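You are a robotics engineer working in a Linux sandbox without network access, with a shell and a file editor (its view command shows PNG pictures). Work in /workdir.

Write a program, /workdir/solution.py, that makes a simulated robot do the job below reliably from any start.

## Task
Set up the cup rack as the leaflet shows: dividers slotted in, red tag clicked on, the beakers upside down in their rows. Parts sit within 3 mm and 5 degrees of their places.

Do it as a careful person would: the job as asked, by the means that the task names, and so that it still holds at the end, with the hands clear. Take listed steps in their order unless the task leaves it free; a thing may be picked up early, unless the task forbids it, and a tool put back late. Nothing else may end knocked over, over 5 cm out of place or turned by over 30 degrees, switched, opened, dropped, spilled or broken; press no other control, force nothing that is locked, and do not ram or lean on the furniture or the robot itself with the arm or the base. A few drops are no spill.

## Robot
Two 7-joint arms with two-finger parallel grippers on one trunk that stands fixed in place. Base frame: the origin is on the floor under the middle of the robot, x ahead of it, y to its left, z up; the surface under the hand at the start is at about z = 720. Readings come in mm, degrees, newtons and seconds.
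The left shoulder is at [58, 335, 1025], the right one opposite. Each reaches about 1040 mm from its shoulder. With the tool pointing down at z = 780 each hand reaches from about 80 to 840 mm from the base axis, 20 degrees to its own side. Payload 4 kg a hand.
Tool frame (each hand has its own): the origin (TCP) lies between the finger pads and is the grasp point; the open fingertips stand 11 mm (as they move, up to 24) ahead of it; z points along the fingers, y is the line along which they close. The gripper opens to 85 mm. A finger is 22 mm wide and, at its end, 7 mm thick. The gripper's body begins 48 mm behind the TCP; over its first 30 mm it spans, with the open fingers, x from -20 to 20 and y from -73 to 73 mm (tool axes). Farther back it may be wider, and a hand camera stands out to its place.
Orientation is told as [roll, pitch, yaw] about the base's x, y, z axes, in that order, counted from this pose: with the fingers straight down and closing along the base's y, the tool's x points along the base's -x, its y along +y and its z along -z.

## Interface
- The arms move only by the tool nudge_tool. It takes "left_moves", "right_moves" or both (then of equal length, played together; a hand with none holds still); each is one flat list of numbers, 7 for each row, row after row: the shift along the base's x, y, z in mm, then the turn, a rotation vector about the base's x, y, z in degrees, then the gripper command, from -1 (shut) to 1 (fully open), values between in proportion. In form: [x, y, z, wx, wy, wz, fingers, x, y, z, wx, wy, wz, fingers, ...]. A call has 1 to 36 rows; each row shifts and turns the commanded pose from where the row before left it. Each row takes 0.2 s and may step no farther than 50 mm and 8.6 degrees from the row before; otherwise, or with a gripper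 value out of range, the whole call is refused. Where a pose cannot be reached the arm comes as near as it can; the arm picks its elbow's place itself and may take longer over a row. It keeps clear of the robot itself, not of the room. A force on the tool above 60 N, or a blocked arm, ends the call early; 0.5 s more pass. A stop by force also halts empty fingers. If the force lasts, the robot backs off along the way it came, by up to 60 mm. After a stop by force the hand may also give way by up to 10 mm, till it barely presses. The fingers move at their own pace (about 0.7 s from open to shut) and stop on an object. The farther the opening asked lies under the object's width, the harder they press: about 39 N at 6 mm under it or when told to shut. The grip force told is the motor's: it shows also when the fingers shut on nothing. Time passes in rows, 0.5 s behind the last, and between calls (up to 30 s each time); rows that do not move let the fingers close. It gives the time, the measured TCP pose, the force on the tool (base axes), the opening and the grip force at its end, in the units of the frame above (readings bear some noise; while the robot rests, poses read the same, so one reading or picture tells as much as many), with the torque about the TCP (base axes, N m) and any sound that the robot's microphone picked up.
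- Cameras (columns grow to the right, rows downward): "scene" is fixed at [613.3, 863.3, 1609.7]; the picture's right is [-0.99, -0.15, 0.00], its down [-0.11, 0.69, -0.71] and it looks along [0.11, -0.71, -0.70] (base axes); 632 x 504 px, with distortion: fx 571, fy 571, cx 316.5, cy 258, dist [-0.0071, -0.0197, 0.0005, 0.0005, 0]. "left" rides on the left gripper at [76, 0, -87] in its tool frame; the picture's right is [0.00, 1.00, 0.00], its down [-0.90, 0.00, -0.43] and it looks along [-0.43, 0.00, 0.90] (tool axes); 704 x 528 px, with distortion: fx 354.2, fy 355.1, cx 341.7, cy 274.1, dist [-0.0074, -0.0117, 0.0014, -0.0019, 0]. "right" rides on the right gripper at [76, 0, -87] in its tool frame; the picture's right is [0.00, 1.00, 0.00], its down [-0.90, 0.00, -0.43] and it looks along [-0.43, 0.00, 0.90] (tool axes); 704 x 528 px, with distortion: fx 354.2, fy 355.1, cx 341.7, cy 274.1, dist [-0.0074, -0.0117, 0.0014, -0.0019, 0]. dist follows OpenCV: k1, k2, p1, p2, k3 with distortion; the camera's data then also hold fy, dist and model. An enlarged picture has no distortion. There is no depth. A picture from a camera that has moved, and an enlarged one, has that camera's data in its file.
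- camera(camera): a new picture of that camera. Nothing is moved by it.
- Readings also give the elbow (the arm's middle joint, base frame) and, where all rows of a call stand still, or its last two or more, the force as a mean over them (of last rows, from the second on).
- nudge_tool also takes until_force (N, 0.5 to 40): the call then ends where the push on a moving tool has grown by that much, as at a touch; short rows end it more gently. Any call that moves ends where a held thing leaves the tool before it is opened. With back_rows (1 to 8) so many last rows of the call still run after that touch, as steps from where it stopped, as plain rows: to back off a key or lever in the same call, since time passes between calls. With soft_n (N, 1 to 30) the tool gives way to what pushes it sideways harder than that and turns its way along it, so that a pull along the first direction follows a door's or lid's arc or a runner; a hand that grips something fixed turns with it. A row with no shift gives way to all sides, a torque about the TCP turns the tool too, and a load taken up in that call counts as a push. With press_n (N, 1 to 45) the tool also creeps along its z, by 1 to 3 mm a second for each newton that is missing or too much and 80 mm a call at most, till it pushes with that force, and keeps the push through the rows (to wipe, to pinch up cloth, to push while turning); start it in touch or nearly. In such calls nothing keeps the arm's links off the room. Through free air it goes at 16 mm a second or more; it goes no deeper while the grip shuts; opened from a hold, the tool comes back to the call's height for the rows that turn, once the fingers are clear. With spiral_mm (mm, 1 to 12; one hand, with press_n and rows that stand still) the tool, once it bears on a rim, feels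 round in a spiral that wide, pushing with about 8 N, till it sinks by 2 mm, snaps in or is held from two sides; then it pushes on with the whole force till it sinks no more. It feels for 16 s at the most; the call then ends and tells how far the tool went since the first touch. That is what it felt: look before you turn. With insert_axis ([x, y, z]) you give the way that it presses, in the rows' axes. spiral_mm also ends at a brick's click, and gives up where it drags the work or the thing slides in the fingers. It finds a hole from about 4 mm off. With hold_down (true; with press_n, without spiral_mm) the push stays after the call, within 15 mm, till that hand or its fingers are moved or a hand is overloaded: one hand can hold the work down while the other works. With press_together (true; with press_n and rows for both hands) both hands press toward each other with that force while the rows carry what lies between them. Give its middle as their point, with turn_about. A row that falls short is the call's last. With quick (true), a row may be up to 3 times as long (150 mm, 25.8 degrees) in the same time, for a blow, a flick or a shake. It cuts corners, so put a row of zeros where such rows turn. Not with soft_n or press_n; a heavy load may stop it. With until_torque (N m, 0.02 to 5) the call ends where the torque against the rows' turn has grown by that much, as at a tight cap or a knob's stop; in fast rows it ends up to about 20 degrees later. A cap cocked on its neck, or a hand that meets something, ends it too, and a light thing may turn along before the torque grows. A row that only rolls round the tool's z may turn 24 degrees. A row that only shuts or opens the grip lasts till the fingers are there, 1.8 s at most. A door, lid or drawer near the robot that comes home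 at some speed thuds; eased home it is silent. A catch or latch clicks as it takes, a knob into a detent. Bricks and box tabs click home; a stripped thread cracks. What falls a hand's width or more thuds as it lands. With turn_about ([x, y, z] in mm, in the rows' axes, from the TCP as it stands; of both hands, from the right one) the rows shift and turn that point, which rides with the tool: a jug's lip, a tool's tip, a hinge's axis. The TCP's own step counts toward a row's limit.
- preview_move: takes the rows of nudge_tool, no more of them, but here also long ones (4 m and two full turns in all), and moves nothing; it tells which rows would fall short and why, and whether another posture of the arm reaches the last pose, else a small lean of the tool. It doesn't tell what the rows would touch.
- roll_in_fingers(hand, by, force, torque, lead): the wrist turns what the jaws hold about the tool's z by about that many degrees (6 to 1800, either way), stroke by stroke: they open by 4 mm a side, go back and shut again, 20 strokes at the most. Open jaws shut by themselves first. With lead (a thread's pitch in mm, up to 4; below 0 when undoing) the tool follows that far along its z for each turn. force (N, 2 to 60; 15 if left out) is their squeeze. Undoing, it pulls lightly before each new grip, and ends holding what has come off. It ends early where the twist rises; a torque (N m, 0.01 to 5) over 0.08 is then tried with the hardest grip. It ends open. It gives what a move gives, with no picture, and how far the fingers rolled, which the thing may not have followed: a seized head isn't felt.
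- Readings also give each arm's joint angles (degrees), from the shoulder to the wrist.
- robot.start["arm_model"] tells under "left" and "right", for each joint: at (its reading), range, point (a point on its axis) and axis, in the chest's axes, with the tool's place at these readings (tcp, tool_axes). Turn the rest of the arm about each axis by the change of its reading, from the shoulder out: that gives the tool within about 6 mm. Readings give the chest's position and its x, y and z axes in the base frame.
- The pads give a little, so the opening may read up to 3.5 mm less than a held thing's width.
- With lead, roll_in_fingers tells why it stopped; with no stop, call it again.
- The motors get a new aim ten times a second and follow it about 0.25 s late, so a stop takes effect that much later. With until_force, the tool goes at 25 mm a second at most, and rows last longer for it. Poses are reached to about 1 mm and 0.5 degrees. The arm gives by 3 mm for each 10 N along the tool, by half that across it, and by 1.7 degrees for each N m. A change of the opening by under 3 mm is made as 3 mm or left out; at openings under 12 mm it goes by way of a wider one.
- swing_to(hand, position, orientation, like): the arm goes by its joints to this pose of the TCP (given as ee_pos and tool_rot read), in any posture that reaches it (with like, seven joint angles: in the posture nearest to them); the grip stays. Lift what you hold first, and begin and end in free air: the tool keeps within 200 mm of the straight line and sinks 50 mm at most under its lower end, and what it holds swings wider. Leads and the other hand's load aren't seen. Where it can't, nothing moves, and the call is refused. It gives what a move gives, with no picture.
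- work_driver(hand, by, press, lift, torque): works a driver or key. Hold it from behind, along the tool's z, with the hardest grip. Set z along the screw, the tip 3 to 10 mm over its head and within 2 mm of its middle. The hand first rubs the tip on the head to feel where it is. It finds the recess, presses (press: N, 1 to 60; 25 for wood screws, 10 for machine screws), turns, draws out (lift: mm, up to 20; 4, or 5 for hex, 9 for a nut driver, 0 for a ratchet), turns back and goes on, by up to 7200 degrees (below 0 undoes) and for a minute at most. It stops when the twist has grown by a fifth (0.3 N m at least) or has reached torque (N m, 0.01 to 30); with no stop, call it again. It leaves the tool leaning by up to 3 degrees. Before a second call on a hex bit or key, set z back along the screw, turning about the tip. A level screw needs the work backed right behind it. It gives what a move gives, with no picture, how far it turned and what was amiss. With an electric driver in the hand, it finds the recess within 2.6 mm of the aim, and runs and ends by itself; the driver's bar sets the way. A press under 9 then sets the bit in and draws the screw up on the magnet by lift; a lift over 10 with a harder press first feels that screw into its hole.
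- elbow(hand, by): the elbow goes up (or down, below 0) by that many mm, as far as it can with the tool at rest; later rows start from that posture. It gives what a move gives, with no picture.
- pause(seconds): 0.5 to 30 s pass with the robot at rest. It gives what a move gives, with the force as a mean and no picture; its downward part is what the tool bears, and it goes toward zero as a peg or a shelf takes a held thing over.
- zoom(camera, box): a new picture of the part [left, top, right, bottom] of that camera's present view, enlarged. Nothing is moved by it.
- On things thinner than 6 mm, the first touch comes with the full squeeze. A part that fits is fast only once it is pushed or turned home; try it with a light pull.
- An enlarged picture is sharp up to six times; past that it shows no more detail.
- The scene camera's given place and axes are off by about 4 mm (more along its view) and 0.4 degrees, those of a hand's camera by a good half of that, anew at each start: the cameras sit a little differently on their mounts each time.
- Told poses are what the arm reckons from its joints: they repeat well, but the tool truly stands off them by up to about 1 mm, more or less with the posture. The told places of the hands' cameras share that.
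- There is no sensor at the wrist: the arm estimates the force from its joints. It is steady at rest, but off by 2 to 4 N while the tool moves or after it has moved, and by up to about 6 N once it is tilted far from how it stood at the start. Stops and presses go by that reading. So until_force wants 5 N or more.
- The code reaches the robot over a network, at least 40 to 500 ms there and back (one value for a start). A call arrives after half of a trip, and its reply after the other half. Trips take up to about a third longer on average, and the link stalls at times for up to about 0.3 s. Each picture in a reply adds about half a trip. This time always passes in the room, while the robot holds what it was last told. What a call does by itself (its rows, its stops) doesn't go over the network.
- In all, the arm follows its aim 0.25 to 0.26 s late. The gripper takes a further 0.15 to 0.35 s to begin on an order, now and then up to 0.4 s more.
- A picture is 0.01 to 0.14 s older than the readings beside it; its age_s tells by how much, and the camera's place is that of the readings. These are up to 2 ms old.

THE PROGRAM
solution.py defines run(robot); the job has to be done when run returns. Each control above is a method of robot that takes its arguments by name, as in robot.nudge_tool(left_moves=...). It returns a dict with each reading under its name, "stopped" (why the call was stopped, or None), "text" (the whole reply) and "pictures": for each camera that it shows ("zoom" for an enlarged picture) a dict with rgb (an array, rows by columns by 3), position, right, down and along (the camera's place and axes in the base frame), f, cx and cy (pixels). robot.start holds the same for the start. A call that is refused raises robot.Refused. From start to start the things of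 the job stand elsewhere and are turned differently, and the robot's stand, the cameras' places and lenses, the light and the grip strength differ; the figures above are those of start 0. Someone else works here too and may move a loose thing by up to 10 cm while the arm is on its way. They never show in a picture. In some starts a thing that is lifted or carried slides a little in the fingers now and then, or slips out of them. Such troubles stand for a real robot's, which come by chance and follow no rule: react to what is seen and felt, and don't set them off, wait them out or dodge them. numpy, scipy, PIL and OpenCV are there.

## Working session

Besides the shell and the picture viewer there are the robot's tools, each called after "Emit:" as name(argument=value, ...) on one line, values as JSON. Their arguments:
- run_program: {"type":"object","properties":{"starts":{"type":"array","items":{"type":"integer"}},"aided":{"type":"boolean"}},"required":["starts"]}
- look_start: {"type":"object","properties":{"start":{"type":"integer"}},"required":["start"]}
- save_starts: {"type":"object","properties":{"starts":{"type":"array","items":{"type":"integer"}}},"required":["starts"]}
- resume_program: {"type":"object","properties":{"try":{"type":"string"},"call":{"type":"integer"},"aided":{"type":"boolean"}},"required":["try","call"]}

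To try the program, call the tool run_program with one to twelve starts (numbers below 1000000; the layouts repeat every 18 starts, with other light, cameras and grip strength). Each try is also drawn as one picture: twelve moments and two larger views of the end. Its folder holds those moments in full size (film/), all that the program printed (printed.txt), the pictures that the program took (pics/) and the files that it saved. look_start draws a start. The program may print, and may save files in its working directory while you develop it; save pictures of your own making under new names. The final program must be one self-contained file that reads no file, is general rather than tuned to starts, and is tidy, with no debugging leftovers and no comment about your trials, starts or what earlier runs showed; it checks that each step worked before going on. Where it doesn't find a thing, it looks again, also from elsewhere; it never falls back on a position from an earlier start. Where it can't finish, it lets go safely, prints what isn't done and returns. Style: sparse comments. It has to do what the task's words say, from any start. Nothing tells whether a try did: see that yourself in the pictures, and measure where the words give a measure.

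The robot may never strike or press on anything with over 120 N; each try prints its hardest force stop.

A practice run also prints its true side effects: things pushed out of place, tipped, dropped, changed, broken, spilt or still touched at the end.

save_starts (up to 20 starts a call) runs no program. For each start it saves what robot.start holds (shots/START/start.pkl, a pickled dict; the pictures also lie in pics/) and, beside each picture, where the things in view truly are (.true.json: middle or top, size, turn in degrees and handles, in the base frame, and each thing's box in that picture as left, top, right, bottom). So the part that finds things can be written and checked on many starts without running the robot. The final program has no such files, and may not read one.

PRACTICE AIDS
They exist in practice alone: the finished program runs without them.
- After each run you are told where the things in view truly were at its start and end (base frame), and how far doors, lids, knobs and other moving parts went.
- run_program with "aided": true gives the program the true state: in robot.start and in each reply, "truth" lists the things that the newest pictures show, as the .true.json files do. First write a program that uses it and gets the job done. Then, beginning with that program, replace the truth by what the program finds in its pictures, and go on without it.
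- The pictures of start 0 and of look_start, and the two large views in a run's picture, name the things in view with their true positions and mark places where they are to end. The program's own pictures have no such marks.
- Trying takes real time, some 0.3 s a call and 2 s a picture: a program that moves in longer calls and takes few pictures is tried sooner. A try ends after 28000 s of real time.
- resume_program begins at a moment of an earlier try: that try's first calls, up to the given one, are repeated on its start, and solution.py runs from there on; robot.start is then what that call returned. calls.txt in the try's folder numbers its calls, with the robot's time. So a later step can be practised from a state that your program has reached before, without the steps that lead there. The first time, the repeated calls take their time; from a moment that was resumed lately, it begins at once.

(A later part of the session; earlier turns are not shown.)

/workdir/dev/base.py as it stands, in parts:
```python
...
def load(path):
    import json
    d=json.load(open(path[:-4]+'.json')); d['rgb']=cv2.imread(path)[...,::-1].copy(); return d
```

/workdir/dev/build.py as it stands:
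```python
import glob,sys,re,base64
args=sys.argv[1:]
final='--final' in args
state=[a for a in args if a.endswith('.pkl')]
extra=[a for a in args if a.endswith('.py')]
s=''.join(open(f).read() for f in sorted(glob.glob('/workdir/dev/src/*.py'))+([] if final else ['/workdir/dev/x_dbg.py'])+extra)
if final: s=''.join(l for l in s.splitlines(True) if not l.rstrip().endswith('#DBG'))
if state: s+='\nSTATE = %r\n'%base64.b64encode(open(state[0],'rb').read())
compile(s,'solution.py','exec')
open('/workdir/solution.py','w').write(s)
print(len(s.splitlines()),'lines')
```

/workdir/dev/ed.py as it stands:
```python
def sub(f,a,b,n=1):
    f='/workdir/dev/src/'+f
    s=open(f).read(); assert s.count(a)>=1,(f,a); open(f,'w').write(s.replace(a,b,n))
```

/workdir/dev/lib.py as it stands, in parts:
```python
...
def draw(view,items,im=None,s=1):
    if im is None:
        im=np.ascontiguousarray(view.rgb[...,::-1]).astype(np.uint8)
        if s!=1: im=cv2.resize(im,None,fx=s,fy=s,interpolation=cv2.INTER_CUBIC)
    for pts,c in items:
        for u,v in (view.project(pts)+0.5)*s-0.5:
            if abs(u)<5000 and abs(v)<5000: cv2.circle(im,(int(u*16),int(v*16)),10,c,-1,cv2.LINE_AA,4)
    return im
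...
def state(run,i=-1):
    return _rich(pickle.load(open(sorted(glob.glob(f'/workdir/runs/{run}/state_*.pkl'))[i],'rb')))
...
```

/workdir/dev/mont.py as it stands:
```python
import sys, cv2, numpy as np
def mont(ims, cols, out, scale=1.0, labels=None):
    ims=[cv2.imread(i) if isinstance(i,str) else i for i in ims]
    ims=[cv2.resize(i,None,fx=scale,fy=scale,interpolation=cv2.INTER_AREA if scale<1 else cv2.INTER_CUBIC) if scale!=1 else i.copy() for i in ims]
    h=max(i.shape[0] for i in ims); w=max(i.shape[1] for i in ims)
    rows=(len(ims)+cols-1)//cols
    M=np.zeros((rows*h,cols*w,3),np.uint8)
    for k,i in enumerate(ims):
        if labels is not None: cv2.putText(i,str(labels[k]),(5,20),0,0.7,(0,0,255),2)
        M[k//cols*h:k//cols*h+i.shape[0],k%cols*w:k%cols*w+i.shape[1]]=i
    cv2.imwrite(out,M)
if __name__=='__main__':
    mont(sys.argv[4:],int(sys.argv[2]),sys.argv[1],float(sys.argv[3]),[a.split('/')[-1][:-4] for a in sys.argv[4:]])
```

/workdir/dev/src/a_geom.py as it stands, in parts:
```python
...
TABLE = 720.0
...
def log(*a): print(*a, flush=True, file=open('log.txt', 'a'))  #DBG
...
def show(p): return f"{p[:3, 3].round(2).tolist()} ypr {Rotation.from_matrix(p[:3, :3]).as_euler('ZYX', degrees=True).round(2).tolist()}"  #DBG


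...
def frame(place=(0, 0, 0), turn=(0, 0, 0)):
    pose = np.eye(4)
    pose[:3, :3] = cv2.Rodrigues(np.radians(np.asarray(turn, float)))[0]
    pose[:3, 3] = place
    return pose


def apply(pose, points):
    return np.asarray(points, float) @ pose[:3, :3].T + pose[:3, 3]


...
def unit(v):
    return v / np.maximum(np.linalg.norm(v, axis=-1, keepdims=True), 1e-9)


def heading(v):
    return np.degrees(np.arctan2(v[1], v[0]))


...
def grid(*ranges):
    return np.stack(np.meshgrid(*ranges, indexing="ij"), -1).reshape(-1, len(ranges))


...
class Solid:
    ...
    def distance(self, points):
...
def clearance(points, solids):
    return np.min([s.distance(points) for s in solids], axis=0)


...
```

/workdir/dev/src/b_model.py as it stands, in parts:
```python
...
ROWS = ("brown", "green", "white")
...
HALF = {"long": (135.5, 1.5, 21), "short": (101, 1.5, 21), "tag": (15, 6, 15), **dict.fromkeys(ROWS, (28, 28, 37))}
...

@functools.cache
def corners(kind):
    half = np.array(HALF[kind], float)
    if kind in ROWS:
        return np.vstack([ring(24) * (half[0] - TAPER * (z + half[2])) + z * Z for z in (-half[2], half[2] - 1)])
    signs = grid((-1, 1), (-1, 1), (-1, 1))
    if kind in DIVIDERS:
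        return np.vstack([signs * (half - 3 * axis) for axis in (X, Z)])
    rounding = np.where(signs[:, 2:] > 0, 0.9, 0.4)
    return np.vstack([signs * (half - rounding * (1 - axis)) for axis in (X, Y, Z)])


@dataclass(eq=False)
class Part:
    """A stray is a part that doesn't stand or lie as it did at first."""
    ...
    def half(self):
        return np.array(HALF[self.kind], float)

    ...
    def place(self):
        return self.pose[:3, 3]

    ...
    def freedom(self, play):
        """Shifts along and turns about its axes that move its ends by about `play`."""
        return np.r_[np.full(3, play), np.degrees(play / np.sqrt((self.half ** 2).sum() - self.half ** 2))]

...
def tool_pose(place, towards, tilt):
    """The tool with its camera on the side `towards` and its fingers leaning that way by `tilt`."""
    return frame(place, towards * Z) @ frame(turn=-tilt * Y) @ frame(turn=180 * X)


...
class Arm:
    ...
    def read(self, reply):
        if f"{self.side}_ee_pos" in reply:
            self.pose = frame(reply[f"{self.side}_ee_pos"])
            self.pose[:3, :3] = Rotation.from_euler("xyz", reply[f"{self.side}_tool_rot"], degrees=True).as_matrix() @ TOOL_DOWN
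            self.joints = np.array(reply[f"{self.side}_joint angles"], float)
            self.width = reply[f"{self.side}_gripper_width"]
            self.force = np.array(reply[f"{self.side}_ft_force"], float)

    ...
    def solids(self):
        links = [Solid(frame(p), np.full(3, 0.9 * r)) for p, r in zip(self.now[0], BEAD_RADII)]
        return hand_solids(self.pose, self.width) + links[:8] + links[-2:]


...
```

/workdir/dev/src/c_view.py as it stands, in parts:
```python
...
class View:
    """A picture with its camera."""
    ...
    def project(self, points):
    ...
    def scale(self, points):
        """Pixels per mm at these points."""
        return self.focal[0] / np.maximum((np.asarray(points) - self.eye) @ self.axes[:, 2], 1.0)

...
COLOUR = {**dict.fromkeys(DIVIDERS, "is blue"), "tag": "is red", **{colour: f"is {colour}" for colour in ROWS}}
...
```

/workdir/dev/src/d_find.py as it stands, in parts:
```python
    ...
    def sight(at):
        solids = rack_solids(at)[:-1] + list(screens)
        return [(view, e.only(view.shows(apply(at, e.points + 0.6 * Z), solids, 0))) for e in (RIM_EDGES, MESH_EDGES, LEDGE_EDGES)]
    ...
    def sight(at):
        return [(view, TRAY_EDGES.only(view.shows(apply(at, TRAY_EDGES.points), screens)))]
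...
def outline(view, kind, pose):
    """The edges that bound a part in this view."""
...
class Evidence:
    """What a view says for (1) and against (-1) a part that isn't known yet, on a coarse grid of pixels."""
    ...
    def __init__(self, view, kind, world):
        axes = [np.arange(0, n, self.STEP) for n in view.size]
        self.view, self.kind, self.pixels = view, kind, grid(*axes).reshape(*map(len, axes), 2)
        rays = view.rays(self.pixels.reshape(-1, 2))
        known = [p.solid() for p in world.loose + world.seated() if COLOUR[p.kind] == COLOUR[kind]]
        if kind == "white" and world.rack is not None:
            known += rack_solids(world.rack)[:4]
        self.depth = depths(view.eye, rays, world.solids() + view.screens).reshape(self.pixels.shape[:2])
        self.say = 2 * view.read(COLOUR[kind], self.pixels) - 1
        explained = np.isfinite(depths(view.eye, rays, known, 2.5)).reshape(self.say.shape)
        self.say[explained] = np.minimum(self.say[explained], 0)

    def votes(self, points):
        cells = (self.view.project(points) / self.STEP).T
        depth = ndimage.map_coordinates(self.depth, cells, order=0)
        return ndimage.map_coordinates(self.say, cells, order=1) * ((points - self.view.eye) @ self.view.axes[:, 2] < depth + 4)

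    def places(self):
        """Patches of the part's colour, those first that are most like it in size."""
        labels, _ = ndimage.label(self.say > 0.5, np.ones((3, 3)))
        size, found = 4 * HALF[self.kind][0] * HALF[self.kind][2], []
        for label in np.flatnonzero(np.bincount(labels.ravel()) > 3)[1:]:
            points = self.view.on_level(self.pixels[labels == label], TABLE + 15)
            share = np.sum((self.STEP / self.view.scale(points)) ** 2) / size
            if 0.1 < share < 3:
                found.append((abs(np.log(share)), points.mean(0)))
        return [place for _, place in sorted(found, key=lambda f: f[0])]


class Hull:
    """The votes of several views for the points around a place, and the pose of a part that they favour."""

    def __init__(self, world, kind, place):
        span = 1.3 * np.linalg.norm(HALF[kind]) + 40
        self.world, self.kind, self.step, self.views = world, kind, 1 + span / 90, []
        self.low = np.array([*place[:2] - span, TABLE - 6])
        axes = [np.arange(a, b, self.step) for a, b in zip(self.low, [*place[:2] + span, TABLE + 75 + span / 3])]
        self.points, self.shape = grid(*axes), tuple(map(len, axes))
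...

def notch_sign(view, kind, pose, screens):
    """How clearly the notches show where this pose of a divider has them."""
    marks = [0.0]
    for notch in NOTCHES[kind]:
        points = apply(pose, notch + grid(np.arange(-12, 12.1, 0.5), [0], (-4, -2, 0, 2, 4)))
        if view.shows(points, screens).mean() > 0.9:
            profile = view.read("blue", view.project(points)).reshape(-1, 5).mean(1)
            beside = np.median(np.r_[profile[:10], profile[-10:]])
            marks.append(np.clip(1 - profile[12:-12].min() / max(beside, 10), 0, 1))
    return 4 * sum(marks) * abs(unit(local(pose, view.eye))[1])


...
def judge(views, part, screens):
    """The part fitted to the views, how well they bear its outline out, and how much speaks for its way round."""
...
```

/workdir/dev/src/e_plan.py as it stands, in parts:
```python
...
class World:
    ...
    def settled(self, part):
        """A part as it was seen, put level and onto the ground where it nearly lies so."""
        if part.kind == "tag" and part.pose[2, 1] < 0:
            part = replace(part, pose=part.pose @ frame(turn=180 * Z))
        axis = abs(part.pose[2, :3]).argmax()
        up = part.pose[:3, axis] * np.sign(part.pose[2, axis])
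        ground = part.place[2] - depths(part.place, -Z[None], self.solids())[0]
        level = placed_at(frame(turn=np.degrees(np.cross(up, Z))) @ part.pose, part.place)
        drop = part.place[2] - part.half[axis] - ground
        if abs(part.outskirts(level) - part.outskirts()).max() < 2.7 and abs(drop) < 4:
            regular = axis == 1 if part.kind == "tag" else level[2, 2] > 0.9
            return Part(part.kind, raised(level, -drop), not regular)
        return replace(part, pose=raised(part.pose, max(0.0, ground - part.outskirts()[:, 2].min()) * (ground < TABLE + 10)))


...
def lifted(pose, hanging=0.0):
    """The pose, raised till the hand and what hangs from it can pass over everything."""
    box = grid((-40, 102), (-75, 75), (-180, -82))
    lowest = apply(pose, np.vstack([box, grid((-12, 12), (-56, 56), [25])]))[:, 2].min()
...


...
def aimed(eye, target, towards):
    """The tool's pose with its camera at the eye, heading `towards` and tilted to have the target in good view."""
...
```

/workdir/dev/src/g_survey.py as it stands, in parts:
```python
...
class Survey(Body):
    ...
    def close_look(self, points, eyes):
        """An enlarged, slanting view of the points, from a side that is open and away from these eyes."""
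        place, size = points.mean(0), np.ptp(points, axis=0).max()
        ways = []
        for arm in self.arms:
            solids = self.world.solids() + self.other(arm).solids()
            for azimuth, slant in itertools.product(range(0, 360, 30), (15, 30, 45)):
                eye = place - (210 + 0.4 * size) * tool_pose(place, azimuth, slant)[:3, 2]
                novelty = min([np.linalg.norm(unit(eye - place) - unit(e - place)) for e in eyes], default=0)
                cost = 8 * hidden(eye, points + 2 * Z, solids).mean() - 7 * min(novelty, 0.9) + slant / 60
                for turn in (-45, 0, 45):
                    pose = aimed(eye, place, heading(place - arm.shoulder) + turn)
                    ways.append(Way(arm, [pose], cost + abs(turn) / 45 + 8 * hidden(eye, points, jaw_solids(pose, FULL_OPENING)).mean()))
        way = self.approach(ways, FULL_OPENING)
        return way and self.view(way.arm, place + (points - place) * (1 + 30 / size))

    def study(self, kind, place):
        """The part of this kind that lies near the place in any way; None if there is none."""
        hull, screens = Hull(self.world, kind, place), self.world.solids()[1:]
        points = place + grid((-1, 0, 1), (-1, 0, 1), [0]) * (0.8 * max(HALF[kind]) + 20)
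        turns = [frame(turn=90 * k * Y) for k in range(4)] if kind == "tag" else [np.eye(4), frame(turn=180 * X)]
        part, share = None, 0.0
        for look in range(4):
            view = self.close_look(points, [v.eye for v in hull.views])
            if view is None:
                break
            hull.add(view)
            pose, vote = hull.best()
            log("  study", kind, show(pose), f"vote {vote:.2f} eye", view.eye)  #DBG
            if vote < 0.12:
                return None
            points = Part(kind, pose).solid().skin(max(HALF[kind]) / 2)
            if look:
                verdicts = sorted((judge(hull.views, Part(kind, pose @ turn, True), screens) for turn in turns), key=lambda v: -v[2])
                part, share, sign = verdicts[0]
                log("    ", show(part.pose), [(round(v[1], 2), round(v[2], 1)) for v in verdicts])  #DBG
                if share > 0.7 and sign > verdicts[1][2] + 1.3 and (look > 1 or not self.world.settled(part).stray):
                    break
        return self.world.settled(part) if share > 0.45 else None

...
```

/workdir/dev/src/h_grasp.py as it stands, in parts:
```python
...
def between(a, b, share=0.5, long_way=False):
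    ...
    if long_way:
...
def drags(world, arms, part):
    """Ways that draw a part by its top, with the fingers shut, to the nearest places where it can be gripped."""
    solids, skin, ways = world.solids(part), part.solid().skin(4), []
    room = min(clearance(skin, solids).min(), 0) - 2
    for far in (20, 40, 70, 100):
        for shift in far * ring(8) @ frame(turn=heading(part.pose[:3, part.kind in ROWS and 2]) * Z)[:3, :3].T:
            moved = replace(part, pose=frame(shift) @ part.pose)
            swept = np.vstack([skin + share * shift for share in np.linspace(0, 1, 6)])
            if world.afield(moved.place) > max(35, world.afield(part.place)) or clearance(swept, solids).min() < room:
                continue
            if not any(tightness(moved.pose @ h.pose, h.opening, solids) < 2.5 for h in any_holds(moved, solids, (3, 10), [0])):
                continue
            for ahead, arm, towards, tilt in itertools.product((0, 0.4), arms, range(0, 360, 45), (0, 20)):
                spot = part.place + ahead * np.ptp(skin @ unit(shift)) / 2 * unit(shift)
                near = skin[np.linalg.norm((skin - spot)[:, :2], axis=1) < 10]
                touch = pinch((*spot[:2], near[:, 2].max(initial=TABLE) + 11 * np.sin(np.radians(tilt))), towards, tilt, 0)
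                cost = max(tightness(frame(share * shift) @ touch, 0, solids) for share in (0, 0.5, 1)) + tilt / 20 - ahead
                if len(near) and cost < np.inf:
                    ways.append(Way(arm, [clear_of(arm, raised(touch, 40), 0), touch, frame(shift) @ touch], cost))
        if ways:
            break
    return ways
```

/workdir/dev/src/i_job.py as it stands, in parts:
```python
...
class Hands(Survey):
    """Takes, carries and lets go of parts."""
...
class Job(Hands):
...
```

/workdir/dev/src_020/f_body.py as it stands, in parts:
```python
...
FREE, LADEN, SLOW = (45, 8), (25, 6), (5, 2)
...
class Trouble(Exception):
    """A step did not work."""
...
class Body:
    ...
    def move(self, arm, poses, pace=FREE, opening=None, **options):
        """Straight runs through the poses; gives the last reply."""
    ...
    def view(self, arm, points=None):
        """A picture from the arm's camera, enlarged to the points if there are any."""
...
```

```bash
cd /workdir && sed -n '/seated left short/,$p' runs/021_start32/log.txt | cut -c1-230
```

```text
seated left short divider [-0.03, -0.98, 0.88] ypr [-0.01, 0.11, 0.37] share 0.77
CHECKPOINT 110
  #111 166.1 move left 8 rows to [622.6 167.  855.4] off [ 0.5 -0.4  0.5] 0.41 w 84.8 F [ 0.8 -1.4 -0.5] q [18. 37.  3. 96. -6. 28.  9.]   
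  study tag [605.5, 152.33, 742.3] ypr [143.11, -7.26, 8.0] vote 0.93 eye [662.7 152.4 968.8]
  #113 170.8 move left 12 rows to [502.8  52.4 794.3] off [ 0.2 -0.6 -0.6] 0.23 w 84.8 F [ 0.  -0.6  1. ] q [ 71.  47.  35. 108.  13.  19. -46.]   
  study tag [603.15, 152.41, 731.54] ypr [99.47, 2.39, -88.1] vote 0.81 eye [525.   12.1 905.1]
     [603.42, 151.74, 732.11] ypr [7.49, -0.35, -90.48] [(np.float64(1.0), np.float64(2.7)), (np.float64(1.0), np.float64(-1.9)), (np.float64(1.0), np.float64(-2.3)), (np.float64(1.0), np.float64(-2.6))]
found tag [603.42, 151.74, 731.32] ypr [-172.51, 0.0, 90.0]  mouth -82.5131820172915
effort inf
efforts [[7.  inf inf inf inf inf inf inf inf inf inf inf]
 [6.2 6.7 7.3 inf inf inf inf inf inf inf 7.6 6.4]
 [6.7 7.1 8.  inf inf inf inf inf inf inf 6.9 6.6]
 [7.4 7.9 inf inf inf inf inf inf inf inf 7.4 7.2]]
  #115 187.5 move left 10 rows to [603.4 151.7 845. ] off [ 0.1 -0.6 -0.1] 0.49 w 42.8 F [-0.9 -0.8  1.9] q [ 25.  46.  13.  75. -11.  60. -17.]   
take tag left cost 12.6 [603.42, 151.74, 731.32] ypr [-172.51, 0.0, 90.0] -> [603.54, 152.06, 731.53] ypr [-172.24, 0.0, 90.0] share 0.92 hold [-0.0, 20.0, 0.0] ypr [-180.0, 0.0, -90.0] 30.0
  #117 189.2 move left 2 rows to [603.5 152.1 781.5] off [ 0.6 -1.1  0.3] 0.29 w 35.6 F [-0.5 -1.  -0.6] q [ 25.  51.  13.  78. -13.  52. -16.]   
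  #118 191.1 move left 6 rows to [603.5 152.1 751.5] off [ 0.7 -0.4 -0.1] 0.29 w 35.6 F [ 0.6 -0.4  1.6] q [ 25.  54.  13.  79. -14.  48. -16.] {'until_force': 8}  
  #119 192.7 move left 1 rows to [603.5 152.1 751.5] off [ 0.7 -0.3  0.1] 0.29 w 30.0 F [ 0.2 -0.4  2.1] q [ 25.  54.  13.  79. -14.  48. -16.]   
  gripped at 192.7
  #120 194.0 move left 3 rows to [603.5 152.1 766.5] off [ 0.6 -1.2  0.2] 0.29 w 30.0 F [-0.1 -0.5  0. ] q [ 25.  53.  13.  78. -13.  50. -16.] {'until_force': 25}  
  #121 197.7 move left 12 rows to [572.9 -34.2 845. ] off [ 1.1 -0.3  0.9] 0.29 w 30.0 F [-1.7  0.   0.5] q [ 43.  54.  19.  59. -16.  69. -55.]   
  #122 201.5 move left 4 rows to [573.6 -34.2 771.1] off [1.  0.4 0.1] 0.10 w 30.0 F [-0.2 -0.5  1.9] q [ 43.  60.  18.  62. -17.  61. -54.] {'until_force': 10}  
  #123 203.3 move left 6 rows to [573.6 -34.2 744.1] off [ 1.4 -0.1  1.6] 0.14 w 30.0 F [-0.1 -0.8  4.8] q [ 43.  62.  19.  63. -19.  58. -53.] {'until_force': 7}  
  #124 204.5 move left 1 rows to [573.6 -34.2 744.1] off [ 1.4 -0.1  0.2] 0.14 w 36.0 F [ 0.9 -1.7  1.8] q [ 43.  62.  19.  63. -19.  58. -53.]   
  #125 205.7 move left 3 rows to [573.7 -34.2 774.1] off [0.9 0.  1.1] 0.17 w 36.0 F [ 0.2 -1.  -2.3] q [ 44.  59.  19.  62. -18.  61. -53.]   
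  #126 207.5 move left 2 rows to [573.7 -34.2 845.1] off [ 1.1 -0.6  0.1] 0.14 w 36.0 F [-0.8 -0.5  1. ] q [ 44.  54.  20.  59. -17.  69. -55.]   
  #127 211.9 move right 16 rows to [ 505.9 -412.9  980. ] off [-1.2  1.1  1.7] 0.32 w 85.3 F [ 2.3 -2.4  0.1] q [ 37.  26.  68. 102. -31.  60.  31.]   
  #128 214.6 move left 10 rows to [546.2 -75.9 842.8] off [ 1.1  0.1 -0.3] 0.40 w 85.3 F [ 0.4 -1.2  1.4] q [42. 41.  3. 92.  0. 22. -4.]   
  study tag [574.5, -38.04, 735.46] ypr [-99.19, -76.28, 86.22] vote 0.92 eye [573.2 -95.1 958.5]
  #130 218.1 move left 7 rows to [550.5  91.  817.1] off [ 1.9 -0.1  0.8] 0.31 w 85.3 F [ 0.3 -0.6  1.4] q [ 14.  37. -11. 112.   2.   6.  13.]   
  study tag [574.39, -36.65, 734.51] ypr [-98.43, 1.31, -1.43] vote 0.77 eye [575.5  74.  934.5]
     [575.52, -37.83, 730.67] ypr [174.01, 76.16, -81.41] [(np.float64(0.45), np.float64(0.0)), (np.float64(0.44), np.float64(0.0)), (np.float64(0.45), np.float64(0.0)), (np.float64(0.47), np.float64(-1.3))]
  #132 222.3 move left 9 rows to [425.5 -43.  777.1] off [ 1.4  0.7 -0.2] 0.30 w 85.3 F [ 0.7 -1.4  0.6] q [ 50.  49.  -3. 134. -18. -49.   2.]   
  study tag [572.44, -35.01, 733.65] ypr [93.88, 4.78, -34.07] vote 0.71 eye [415.6 -35.5 896.2]
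     [573.3, -34.77, 730.5] ypr [-12.65, 58.32, -103.3] [(np.float64(0.54), np.float64(-0.6)), (np.float64(0.52), np.float64(-1.5)), (np.float64(0.57), np.float64(-2.4)), (np.float64(0.48), np.float64(-2.5))]
  #134 227.0 move right 10 rows to [628.4 -67.8 831.6] off [-1.1  1.9 -0. ] 0.12 w 85.3 F [ 0.7 -3.5  1.3] q [ 45.  54.  44.  73. -42.  61.  32.]   
  study tag [573.82, -35.47, 734.34] ypr [160.08, 0.01, -0.86] vote 0.70 eye [682.6 -33.1 925.1]
     [574.04, -34.64, 730.58] ypr [-16.12, 16.05, -176.04] [(np.float64(0.55), np.float64(-0.9)), (np.float64(0.56), np.float64(-1.2)), (np.float64(0.61), np.float64(-1.4)), (np.float64(0.48), np.float64(-1.5))]
found tag [574.04, -34.64, 738.62] ypr [163.88, -16.05, 176.04] stray mouth -30.183191118238103
effort inf
efforts [[7.5 8.5 8.  inf inf inf inf inf inf inf 7.4 7.2]
 [7.  8.3 7.9 inf inf inf inf inf inf inf 6.7 6.6]
 [7.1 7.7 inf inf inf inf inf inf inf inf 6.6 6.6]]
```

```bash
cd /workdir && ls runs/021_start32/ | tail -20; python3 dev/mont.py /tmp/m.png 3 0.8 runs/021_start32/fit_114.jpg runs/021_start32/fit_129.jpg runs/021_start32/fit_131.jpg runs/021_start32/fit_133.jpg runs/021_start32/fit_135.jpg runs/021_start27/fit_142.jpg
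```

```text
fit_100.jpg
fit_109.jpg
fit_110.jpg
fit_112.jpg
fit_114.jpg
fit_116.jpg
fit_129.jpg
fit_131.jpg
fit_133.jpg
fit_135.jpg
log.txt
pics
printed.txt
solution.py
state_008.pkl
state_028.pkl
state_048.pkl
state_070.pkl
state_090.pkl
state_110.pkl
```

View /tmp/m.png

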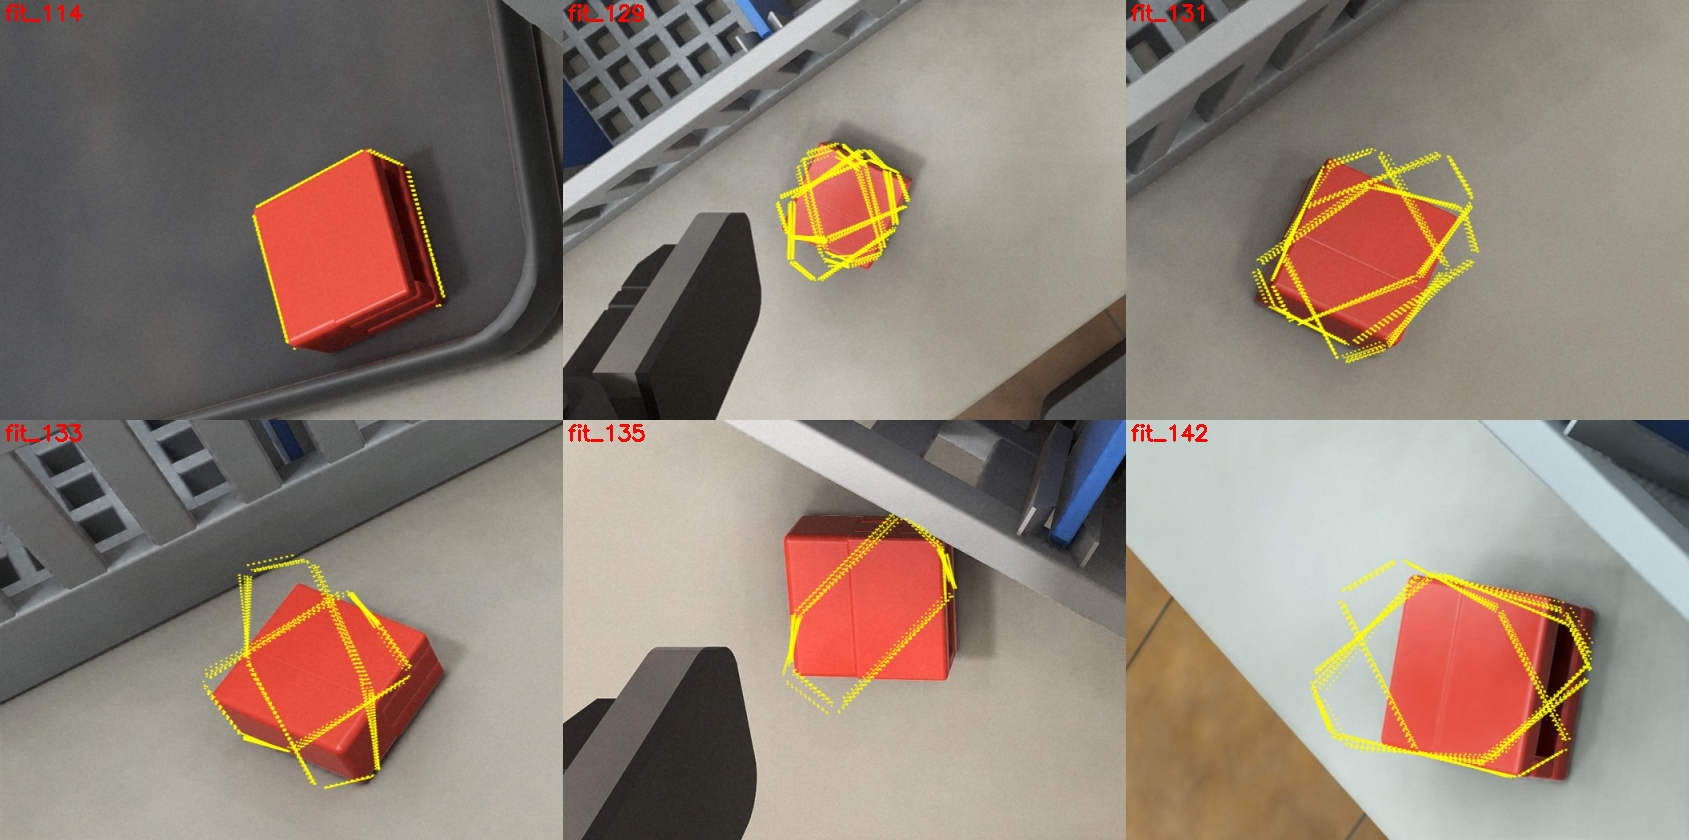

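```bash
cd /workdir && cat > /tmp/e.py <<'EOF'
exec(open('dev/ed.py').read())
s=open('dev/src/d_find.py').read()
a=s.index('    def votes(self, points):'); b=s.index('    def places(self):')
s=s[:a]+'''    def blur(self, by, place):
        self.soft = ndimage.gaussian_filter(self.say, by * self.view.scale(place) / self.STEP)

    def votes(self, points):
        cells = np.moveaxis(self.view.project(points) / self.STEP, -1, 0)
        depth = ndimage.map_coordinates(self.depth, cells, order=0)
        return ndimage.map_coordinates(self.soft, cells, order=1) * ((points - self.view.eye) @ self.view.axes[:, 2] < depth + 4)

'''+s[b:]
s=s.replace("self.say = 2 * view.read(COLOUR[kind], self.pixels) - 1","self.soft = self.say = 2 * view.read(COLOUR[kind], self.pixels) - 1")
a=s.index('class Hull:'); b=s.index('def notch_sign')
s=s[:a]+'''class Silhouettes:
    """Views of a place, and the pose in which a part best covers the patches of its colour in them."""

    def __init__(self, world, kind, place):
        span = 1.3 * np.linalg.norm(HALF[kind]) + 40
        self.world, self.kind, self.place, self.step, self.evidence = world, kind, place, 1 + span / 90, []
        self.low = np.array([*place[:2] - span, TABLE - 20])
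        axes = [np.arange(a, b, self.step) for a, b in zip(self.low, [*place[:2] + span, TABLE + 75 + span / 3])]
        self.points = grid(*axes)
        near = [s for s in world.solids() if s.distance(place) < 1.5 * span]
        self.sunk = np.maximum(-1.5 - clearance(self.points, near), 0).reshape(*map(len, axes))
        self.votes = -self.sunk.ravel()

    @property
    def views(self):
        return [e.view for e in self.evidence]

    def add(self, view):
        self.evidence.append(Evidence(view, self.kind, self.world))
        self.votes += self.evidence[-1].votes(self.points)

    def score(self, turns, places, count):
        points, normals = (p @ np.swapaxes(turns, -1, -2) for p in surface(self.kind, count))
        points, cover = points + places[..., None, :], 0.0
        for e in self.evidence:
            facing = np.maximum((unit(e.view.eye - points) * normals).sum(-1), 0)
            cover += 4 * e.votes(points) * facing * (e.view.scale(points) / e.view.scale(self.place)) ** 2
        sunk = ndimage.map_coordinates(self.sunk, np.moveaxis((points - self.low) / self.step, -1, 0), order=1, cval=10)
        return (cover / len(self.evidence) - 0.4 * sunk).mean(-1)

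    def best(self):
        """The best pose by a random search, and its score."""
        rng, part = np.random.default_rng(0), Part(self.kind, np.eye(4))
        order = np.argsort(-self.votes - 0.3 * rng.random(len(self.votes)))
        a, b = rng.choice(self.points[order[:max(50, (self.votes > self.votes.max() - 0.6).sum())]], (2, 3000))
        length = unit(a - b + rng.normal(size=a.shape))
        across = unit(np.cross(length, rng.normal(size=a.shape)))
        turns, places = np.stack([length, across, np.cross(length, across)], -1), (a + b) / 2
        strides = part.freedom(1) * np.r_[(part.half / part.half.min()) ** 0.3, 1, 1, 1]
        for spread, count, detail in ((10, 120, 80), (6, 60, 120), (4, 30, 200), (2.5, 16, 300), (1.5, 8, 500), (0.8, 4, 800)):
            for e in self.evidence:
                e.blur(0.3 * spread, self.place)
            kept = np.argsort(-self.score(turns, places, detail))[:count]
            turns, places = turns[kept], places[kept]
            for _ in range(10):
                noise = rng.normal(0, spread * strides, (count, 12, 6)) * (rng.random((count, 12, 6)) < 0.5)
                noise[:, 0] = 0
                tried = turns[:, None] @ Rotation.from_rotvec(noise[..., 3:].reshape(-1, 3), degrees=True).as_matrix().reshape(count, 12, 3, 3)
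                moved = places[:, None] + noise[..., :3] @ np.swapaxes(turns, -1, -2)
                scores = self.score(tried, moved, detail)
                turns, places = (x[np.arange(count), scores.argmax(1)] for x in (tried, moved))
        k = scores.max(1).argmax()
        pose = frame(places[k])
        pose[:3, :3] = turns[k]
        return pose, scores.max()


'''+s[b:]
open('dev/src/d_find.py','w').write(s)
sub('b_model.py','''@dataclass(eq=False)
class Part:''','''@functools.cache
def surface(kind, count):
    """Points spread evenly over a part, and their normals."""
    hull = ConvexHull(corners(kind))
    a, b, c = hull.points[hull.simplices].transpose(1, 0, 2)
    areas = np.cumsum(np.linalg.norm(np.cross(b - a, c - a), axis=1))
    k = np.searchsorted(areas, (np.arange(count) + 0.5) / count * areas[-1])
    u, v = np.sort(np.arange(count)[:, None] * [0.7549, 0.5698] % 1).T[..., None]
    return u * a[k] + (v - u) * b[k] + (1 - v) * c[k], hull.equations[k, :3]


@dataclass(eq=False)
class Part:''')
sub('g_survey.py','hull, screens = Hull(self.world, kind, place)','search, screens = Silhouettes(self.world, kind, place)')
s=open('dev/src/g_survey.py').read().replace('hull.','search.'); open('dev/src/g_survey.py','w').write(s)
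sub('g_survey.py','''                eye = place - (210 + 0.4 * size) * tool_pose(place, azimuth, slant)[:3, 2]
''','''                sight = tool_pose(place, azimuth, slant)[:3, 2]
                eye = place + sight / sight[2] * (TABLE + 250 + 0.2 * size - place[2])
''')
sub('g_survey.py','''                    pose = aimed(eye, place, heading(place - arm.shoulder) + turn)
''','''                    pose = lifted(aimed(eye, place, heading(place - arm.shoulder) + turn))
''')
sub('h_grasp.py','part.pose[:3, part.kind in ROWS and 2]','part.pose[:3, part.half.argmax()]')
EOF
python3 /tmp/e.py; ls runs/021_start32/pics | tail -14; cat dev/base.py | head -30; grep -n "zoom\|camera" runs/021_start32/calls.txt | tail -8 | cut -c1-150
```

```text
136_zoom.json
136_zoom.png
139_zoom.json
139_zoom.png
142_left.json
142_left.png
157_zoom.json
157_zoom.png
159_zoom.json
159_zoom.png
161_zoom.json
161_zoom.png
164_zoom.json
164_zoom.png
import numpy as np, cv2
from scipy.spatial.transform import Rotation as Rot
R0=np.diag([-1.,1,-1])
def rv(v): return Rot.from_rotvec(np.asarray(v,float),degrees=True).as_matrix()
def rpy2R(a): return Rot.from_euler('xyz',a,degrees=True).as_matrix()@R0
def R2rpy(R): return Rot.from_matrix(R@R0.T).as_euler('xyz',degrees=True)
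def tool(yaw,tilt,flip=True):
    R=rv([0,0,yaw])@rv([0,-tilt,0])@R0
    return R@rv([0,0,180]) if flip else R
class Kin:
    def __init__(s,start,side):
        m=start['arm_model'][side]
        s.at=np.array(m['at']); s.rng=np.array(m['range']); c=np.array(start['chest position'])
        s.pt=np.array(m['point'])+c; s.ax=np.array(m['axis']); s.ax/=np.linalg.norm(s.ax,axis=1)[:,None]
        s.tcp=np.array(m['tcp'])+c; s.R=np.array(m['tool_axes']).T
    def fk(s,q):
        R=np.eye(3); t=np.zeros(3); P=[];A=[]
        for i in range(7):
            p=R@s.pt[i]+t; a=R@s.ax[i]; P.append(p);A.append(a)
            Q=cv2.Rodrigues(a*np.radians(q[i]-s.at[i]))[0]
            R=Q@R; t=Q@(t-p)+p
        return R@s.tcp+t,R@s.R,np.array(P),np.array(A)
    def ik(s,p,R,q):
        q=np.array(q,float)
        for it in range(100):
            p1,R1,P,A=s.fk(q)
            e=np.r_[p-p1,300*cv2.Rodrigues(R@R1.T)[0].ravel()]
            if np.linalg.norm(e)<0.2: return q
            J=np.r_[np.cross(A,p1-P).T,300*A.T]
            d=np.degrees(J.T@np.linalg.solve(J@J.T+400*np.eye(6),e))
110:110 162.9 s zoom
112:112 166.2 s zoom
114:114 170.9 s zoom
116:116 187.6 s camera
129:129 214.7 s zoom
131:131 218.2 s zoom
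133:133 222.4 s zoom
135:135 227.1 s zoom
```

```bash
cd /workdir && cat >> dev/lib.py <<'EOF'
def views_of(run, job=None):
    """views by call number"""
    calls=[l.split() for l in open(f'/workdir/runs/{run}/calls.txt')]
    calls=[(int(c[0]),c[3]) for c in calls if len(c)>3 and c[3] in('zoom','camera')]
    pics=[p for p in sorted(glob.glob(f'/workdir/runs/{run}/pics/*.png')) if not os.path.basename(p).startswith('000')]
    calls=calls[-len(pics):]
    return {n:p for (n,_),p in zip(calls,pics)}
def try_study(world,kind,place,views,out=None):
    search=Silhouettes(world,kind,np.array(place,float)); screens=world.solids()[1:]
    turns = [frame(turn=90 * k * Y) for k in range(4)] if kind == "tag" else [np.eye(4), frame(turn=180 * X)]
    for v in views:
        t=time.time(); search.add(v); pose,vote=search.best()
        print(' ',show(pose),f'{vote:.2f} {time.time()-t:.1f}s')
        if len(search.views)>1:
            verdicts = sorted((judge(search.views, Part(kind, pose @ turn, True), screens) for turn in turns), key=lambda v: -v[2])
            print('     ', show(verdicts[0][0].pose), [(float(round(v[1], 2)), float(round(v[2], 1))) for v in verdicts])
    p=world.settled(verdicts[0][0]); print('  =>',show(p.pose),p.stray)
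    if out:
        fs=[]
        for i,v in enumerate(views):
            cv2.imwrite(f'/tmp/s{i}.png',draw(v,[(apply(p.pose,outline(v,kind,p.pose).points),(0,255,255))])); fs.append(f'/tmp/s{i}.png')
        os.system(f'python3 /workdir/dev/mont.py {out} {min(len(fs),3)} 0.8 '+' '.join(fs))
    return p
EOF
cat > /tmp/t.py <<'EOF'
exec(open('/workdir/dev/lib.py').read())
for run,sets in (('021_start32',[((603,152,735),[112,114]),((573,-34,735),[129,131,133,135])]),('021_start27',[((614,83,735),[114,116]),((536,-24,735),[139,142,144,146])])):
    j=state(run); V=views_of(run)
    for place,ns in sets:
        print(run,ns)
        try_study(j.world,'tag',place,[View(load(V[n])) for n in ns])
EOF
python3 /tmp/t.py
```

```text
021_start32 [112, 114]
  [605.68, 151.66, 733.96] ypr [6.87, 7.64, 87.86] 1.17 1.4s
  [604.42, 151.46, 730.67] ypr [7.08, 0.23, -90.63] 1.06 2.2s
      [604.15, 151.79, 728.25] ypr [7.48, 0.13, -89.94] [(1.0, 2.7), (1.0, -1.9), (1.0, -2.3), (1.0, -2.7)]
  => [604.15, 151.79, 731.32] ypr [-172.52, -0.0, 90.0] False
021_start32 [129, 131, 133, 135]
  [575.3, -38.95, 728.18] ypr [-61.39, 6.26, 93.77] 1.05 1.4s
  [575.24, -37.1, 725.25] ypr [-61.01, 0.61, -90.4] 0.93 2.0s
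      [575.5, -36.72, 720.5] ypr [28.92, -2.2, -87.38] [(0.88, 2.8), (0.88, -1.8), (0.9, -2.0), (0.88, -2.2)]
  [574.86, -37.25, 725.28] ypr [-60.73, 0.08, -91.28] 0.93 2.7s
      [575.68, -36.86, 721.67] ypr [28.55, -0.82, -90.17] [(0.99, 3.7), (0.99, -3.1), (1.0, -3.1), (0.99, -3.6)]
  [574.51, -37.38, 725.39] ypr [-63.34, 0.92, -88.8] 0.90 3.4s
      [574.79, -38.1, 724.02] ypr [30.03, 1.65, -85.84] [(0.99, 2.5), (0.99, -2.8), (0.99, -4.2), (0.99, -4.5)]
  => [574.79, -38.1, 726.0] ypr [-150.03, -0.0, 90.0] False
021_start27 [114, 116]
  [613.85, 80.24, 735.75] ypr [38.93, -0.18, 100.28] 1.19 1.2s
  [613.9, 80.68, 733.57] ypr [38.43, -1.12, 90.06] 1.13 2.0s
      [614.02, 80.82, 733.89] ypr [40.64, -1.22, 91.86] [(1.0, 3.8), (1.0, -2.5), (1.0, -2.8), (1.0, -3.2)]
  => [614.02, 80.82, 730.94] ypr [40.66, -0.0, 90.0] False
021_start27 [139, 142, 144, 146]
  [535.5, -28.07, 730.52] ypr [-149.74, -20.52, 98.44] 1.07 1.4s
  [538.54, -27.55, 725.91] ypr [-148.2, -2.91, 90.16] 0.89 2.1s
      [539.0, -26.31, 724.62] ypr [-149.74, 0.16, 89.32] [(0.72, 5.9), (0.73, -2.6), (0.73, -2.8), (0.73, -3.1)]
  [535.27, -28.46, 725.78] ypr [30.68, 2.46, -93.67] 0.94 2.7s
      [534.82, -28.26, 724.92] ypr [29.6, 0.55, -91.46] [(0.9, 7.0), (0.93, -4.0), (1.0, -4.0), (0.92, -4.3)]
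  [534.73, -28.48, 725.67] ypr [29.99, 2.04, -92.37] 0.97 3.4s
      [534.59, -28.3, 725.2] ypr [29.95, -1.12, -93.47] [(0.99, 9.1), (0.99, -5.5), (1.0, -5.6), (1.0, -5.9)]
  => [534.59, -28.3, 726.0] ypr [-150.08, 0.0, 90.0] False
```

```bash
cd /workdir && python3 - <<'EOF'
exec(open('dev/ed.py').read())
sub('e_plan.py','and abs(drop) < 4:','and -9 < drop < 4:')
EOF
cat > dev/x_drop.py <<'EOF'

# artificial slips: DROPS maps a seat name to the share of the carry at which the part is let go
_reach, _fill = Hands.reach, Job.fill
def fill(self, seat):
    self.seat_name = seat.name
    return _fill(self, seat)
def reach(self, arm, poses, pace=FREE, opening=None, **options):
    name = getattr(self, 'seat_name', None)
    if self.load and self.load.path is poses and name in DROPS:
        share = DROPS.pop(name)
        if share is None: share = np.random.default_rng(int(abs(self.robot.start['left_ee_pos'][0]) * 10) + self.calls).uniform(0, 3)
        k = min(int(share), 2)
        stop = between(([arm.aim] + poses)[k], poses[k], share - k)
        _reach(self, arm, poses[:k] + [stop], pace)
        log('DROP', name, share, show(self.load.pose))
        squeeze = arm.opening
        self.move(arm, [arm.aim], opening=arm.width + 12)
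        self.move(arm, [arm.aim], opening=squeeze)
        raise Trouble('artificial drop')
    return _reach(self, arm, poses, pace, opening, **options)
Hands.reach, Job.fill = reach, fill
EOF
python3 dev/build.py dev/x_all.py
```

```text
2123 lines
```

Emit:
run_program(starts=[27,32,31,33,20,21], aided=true)

```text
start 27: the program ran to its end; ended at 640 s after 381 calls; force stops 0; side effects: none; picture: runs/022_start27/film.png
truly, at the start (base frame, mm): cup rack middle [682.0, -116.0, 747.0], turned -90.0 degrees; long divider middle [723.0, 253.0, 747.0], turned -178.0 degrees; long divider middle [725.0, 215.0, 747.0], turned -178.0 degrees; short divider middle [762.0, 176.0, 747.0], turned -178.0 degrees; short divider middle [764.0, 136.0, 747.0], turned -178.0 degrees; short divider middle [765.0, 96.0, 747.0], turned -178.0 degrees; espresso beaker middle [617.0, -406.0, 763.0], turned 0.0 degrees; espresso beaker middle [617.0, -332.0, 763.0], turned 0.0 degrees; espresso beaker middle [763.0, -480.0, 763.0], turned 0.0 degrees; espresso beaker middle [617.0, -480.0, 763.0], turned 0.0 degrees; espresso beaker middle [836.0, -406.0, 763.0], turned 0.0 degrees; espresso beaker middle [836.0, -332.0, 763.0], turned 0.0 degrees; espresso beaker middle [763.0, -406.0, 763.0], turned 0.0 degrees; espresso beaker middle [763.0, -332.0, 763.0], turned 0.0 degrees; espresso beaker middle [690.0, -406.0, 763.0], turned 0.0 degrees; espresso beaker middle [690.0, -332.0, 763.0], turned 0.0 degrees
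truly, at the end (base frame, mm): cup rack middle [681.0, -116.0, 747.0], turned -90.0 degrees; long divider middle [725.0, -116.0, 749.0], turned 90.0 degrees; long divider middle [656.0, -116.0, 749.0], turned 90.0 degrees; short divider middle [690.0, -48.0, 749.0], turned 180.0 degrees; short divider middle [690.0, -117.0, 749.0], turned -180.0 degrees; short divider middle [690.0, -185.0, 749.0], turned 180.0 degrees; espresso beaker middle [620.0, -151.0, 765.0], turned 45.0 degrees; espresso beaker middle [620.0, -81.0, 765.0], turned 29.0 degrees; espresso beaker middle [621.0, -12.0, 765.0], turned 46.0 degrees; espresso beaker middle [620.0, -219.0, 765.0], turned 59.0 degrees; espresso beaker middle [689.0, -220.0, 765.0], turned 0.0 degrees; espresso beaker middle [689.0, -150.0, 765.0], turned 30.0 degrees; espresso beaker middle [689.0, -81.0, 765.0], turned 46.0 degrees; espresso beaker middle [690.0, -12.0, 765.0], turned 29.0 degrees; espresso beaker middle [760.0, -82.0, 765.0], turned 45.0 degrees; espresso beaker middle [759.0, -12.0, 765.0], turned 30.0 degrees
red tag: the fingers did not close on it

start 32: the program ran to its end; ended at 601 s after 399 calls; force stops 0; side effects: none; picture: runs/022_start32/film.png
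truly, at the start (base frame, mm): cup rack middle [713.0, -55.0, 747.0], turned -91.0 degrees; long divider middle [727.0, 306.0, 747.0], turned 180.0 degrees; long divider middle [727.0, 268.0, 747.0], turned 180.0 degrees; short divider middle [763.0, 228.0, 747.0], turned 180.0 degrees; short divider middle [763.0, 188.0, 747.0], turned 180.0 degrees; short divider middle [763.0, 148.0, 747.0], turned 180.0 degrees; espresso beaker middle [617.0, -356.0, 763.0], turned 0.0 degrees; espresso beaker middle [617.0, -282.0, 763.0], turned 0.0 degrees; espresso beaker middle [763.0, -430.0, 763.0], turned 0.0 degrees; espresso beaker middle [617.0, -430.0, 763.0], turned 0.0 degrees; espresso beaker middle [836.0, -356.0, 763.0], turned 0.0 degrees; espresso beaker middle [836.0, -282.0, 763.0], turned 0.0 degrees; espresso beaker middle [763.0, -356.0, 763.0], turned 0.0 degrees; espresso beaker middle [763.0, -282.0, 763.0], turned 0.0 degrees; espresso beaker middle [690.0, -356.0, 763.0], turned 0.0 degrees; espresso beaker middle [690.0, -282.0, 763.0], turned 0.0 degrees
truly, at the end (base frame, mm): cup rack middle [714.0, -55.0, 747.0], turned -91.0 degrees; long divider middle [757.0, -55.0, 749.0], turned 89.0 degrees; long divider middle [688.0, -54.0, 749.0], turned 89.0 degrees; short divider middle [723.0, 14.0, 749.0], turned 179.0 degrees; short divider middle [723.0, -55.0, 749.0], turned 179.0 degrees; short divider middle [721.0, -124.0, 749.0], turned 179.0 degrees; espresso beaker middle [653.0, -89.0, 765.0], turned 29.0 degrees; espresso beaker middle [653.0, -20.0, 765.0], turned 30.0 degrees; espresso beaker middle [655.0, 49.0, 765.0], turned 59.0 degrees; espresso beaker middle [652.0, -158.0, 765.0], turned 44.0 degrees; espresso beaker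 middle [721.0, -158.0, 765.0], turned 30.0 degrees; espresso beaker middle [723.0, 48.0, 765.0], turned 45.0 degrees; espresso beaker middle [722.0, -91.0, 765.0], turned 29.0 degrees; espresso beaker middle [723.0, -20.0, 765.0], turned 44.0 degrees; espresso beaker middle [792.0, -21.0, 765.0], turned 47.0 degrees; espresso beaker middle [791.0, -92.0, 765.0], turned 31.0 degrees

start 31: the program ran to its end; ended at 686 s after 374 calls; force stops 0; side effects: none; picture: runs/022_start31/film.png
truly, at the start (base frame, mm): 
truly, at the end (base frame, mm): cup rack middle [678.0, -3.0, 747.0], turned -88.0 degrees; long divider middle [721.0, -1.0, 749.0], turned 92.0 degrees; long divider middle [652.0, -3.0, 749.0], turned 91.0 degrees; short divider middle [685.0, 67.0, 749.0], turned -178.0 degrees; short divider middle [686.0, -2.0, 749.0], turned -178.0 degrees; short divider middle [689.0, -72.0, 749.0], turned -179.0 degrees; espresso beaker middle [617.0, -38.0, 765.0], turned 38.0 degrees; espresso beaker middle [616.0, 31.0, 765.0], turned 37.0 degrees; espresso beaker middle [615.0, 99.0, 765.0], turned 38.0 degrees; espresso beaker middle [620.0, -107.0, 765.0], turned 51.0 degrees; espresso beaker middle [688.0, -106.0, 765.0], turned 37.0 degrees; espresso beaker middle [687.0, -35.0, 765.0], turned 37.0 degrees; espresso beaker middle [685.0, 33.0, 765.0], turned 52.0 degrees; espresso beaker middle [681.0, 102.0, 765.0], turned 36.0 degrees; espresso beaker middle [756.0, -34.0, 765.0], turned 37.0 degrees; espresso beaker middle [753.0, 39.0, 765.0], turned 38.0 degrees

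start 33: the program ran to its end; ended at 777 s after 383 calls; force stops 0; side effects: none; picture: runs/022_start33/film.png
truly, at the start (base frame, mm): 
truly, at the end (base frame, mm): cup rack middle [567.0, -448.0, 747.0], turned -135.0 degrees; long divider middle [549.0, -429.0, 749.0], turned 45.0 degrees; long divider middle [598.0, -478.0, 749.0], turned 45.0 degrees; short divider middle [622.0, -404.0, 749.0], turned 135.0 degrees; short divider middle [574.0, -453.0, 749.0], turned 135.0 degrees; short divider middle [525.0, -502.0, 749.0], turned 135.0 degrees; espresso beaker middle [500.0, -428.0, 765.0], turned -6.0 degrees; espresso beaker middle [548.0, -379.0, 765.0], turned -7.0 degrees; espresso beaker middle [598.0, -332.0, 765.0], turned 24.0 degrees; espresso beaker middle [452.0, -477.0, 765.0], turned 8.0 degrees; espresso beaker middle [598.0, -429.0, 765.0], turned 9.0 degrees; espresso beaker middle [647.0, -380.0, 765.0], turned -7.0 degrees; espresso beaker middle [499.0, -527.0, 765.0], turned -22.0 degrees; espresso beaker middle [548.0, -478.0, 765.0], turned -8.0 degrees; espresso beaker middle [598.0, -527.0, 765.0], turned -7.0 degrees; espresso beaker middle [646.0, -479.0, 765.0], turned -38.0 degrees
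red tag: the fingers did not close on it

start 20: the program ran to its end; ended at 641 s after 398 calls; force stops 0; side effects: none; picture: runs/022_start20/film.png
truly, at the start (base frame, mm): cup rack middle [717.0, -16.0, 747.0], turned -90.0 degrees; long divider middle [715.0, 361.0, 747.0], turned -175.0 degrees; long divider middle [718.0, 323.0, 747.0], turned -175.0 degrees; short divider middle [757.0, 286.0, 747.0], turned -175.0 degrees; short divider middle [761.0, 247.0, 747.0], turned -175.0 degrees; short divider middle [764.0, 207.0, 747.0], turned -175.0 degrees; espresso beaker middle [617.0, -306.0, 763.0], turned 0.0 degrees; espresso beaker middle [617.0, -232.0, 763.0], turned 0.0 degrees; espresso beaker middle [763.0, -380.0, 763.0], turned 0.0 degrees; espresso beaker middle [617.0, -380.0, 763.0], turned 0.0 degrees; espresso beaker middle [836.0, -306.0, 763.0], turned 0.0 degrees; espresso beaker middle [836.0, -232.0, 763.0], turned 0.0 degrees; espresso beaker middle [763.0, -306.0, 763.0], turned 0.0 degrees; espresso beaker middle [763.0, -232.0, 763.0], turned 0.0 degrees; espresso beaker middle [690.0, -306.0, 763.0], turned 0.0 degrees; espresso beaker middle [690.0, -232.0, 763.0], turned 0.0 degrees
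truly, at the end (base frame, mm): cup rack middle [709.0, -12.0, 747.0], turned -89.0 degrees; long divider middle [751.0, -11.0, 749.0], turned 91.0 degrees; long divider middle [682.0, -12.0, 749.0], turned 91.0 degrees; short divider middle [716.0, 57.0, 749.0], turned -179.0 degrees; short divider middle [717.0, -12.0, 749.0], turned -179.0 degrees; short divider middle [718.0, -81.0, 749.0], turned -179.0 degrees; espresso beaker middle [648.0, -47.0, 765.0], turned 30.0 degrees; espresso beaker middle [648.0, 22.0, 765.0], turned 30.0 degrees; espresso beaker middle [647.0, 90.0, 765.0], turned 31.0 degrees; espresso beaker middle [649.0, -117.0, 765.0], turned 46.0 degrees; espresso beaker middle [719.0, -116.0, 765.0], turned 31.0 degrees; espresso beaker middle [717.0, 91.0, 765.0], turned 46.0 degrees; espresso beaker middle [718.0, -47.0, 765.0], turned 30.0 degrees; espresso beaker middle [717.0, 21.0, 765.0], turned 31.0 degrees; espresso beaker middle [786.0, 23.0, 765.0], turned 30.0 degrees; espresso beaker middle [787.0, -46.0, 765.0], turned 16.0 degrees
red tag: the fingers did not close on it

start 21: the program ran to its end; ended at 474 s after 192 calls; force stops 0; side effects: none; picture: runs/022_start21/film.png
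truly, at the start (base frame, mm): 
truly, at the end (base frame, mm): 
middle short divider: the left hand did not arrive (stopped in row 9 (left hand): the held thing left the tool; the commanded pose is now the measured one)
left short divider: the left hand did not arrive (stopped in row 3 (left hand): the held thing left the tool; the commanded pose is now the measured one)
left short divider: no arm can get at it
left short divider: no arm can get at it
left short divider: no arm can get at it
left short divider: no arm can get at it
left short divider: no arm can get at it
left short divider: no arm can get at it
left short divider: it had to be drawn into the open first
Traceback (most recent call last):
  File "solution.py", line 2118, in run
    job.complete(seat)
    ~~~~~~~~~~~~^^^^^^
  File "solution.py", line 2038, in complete
    raise Trouble(f"the {seat.name} could not be put in")
<run_path>.Trouble: the left short divider could not be put in
```

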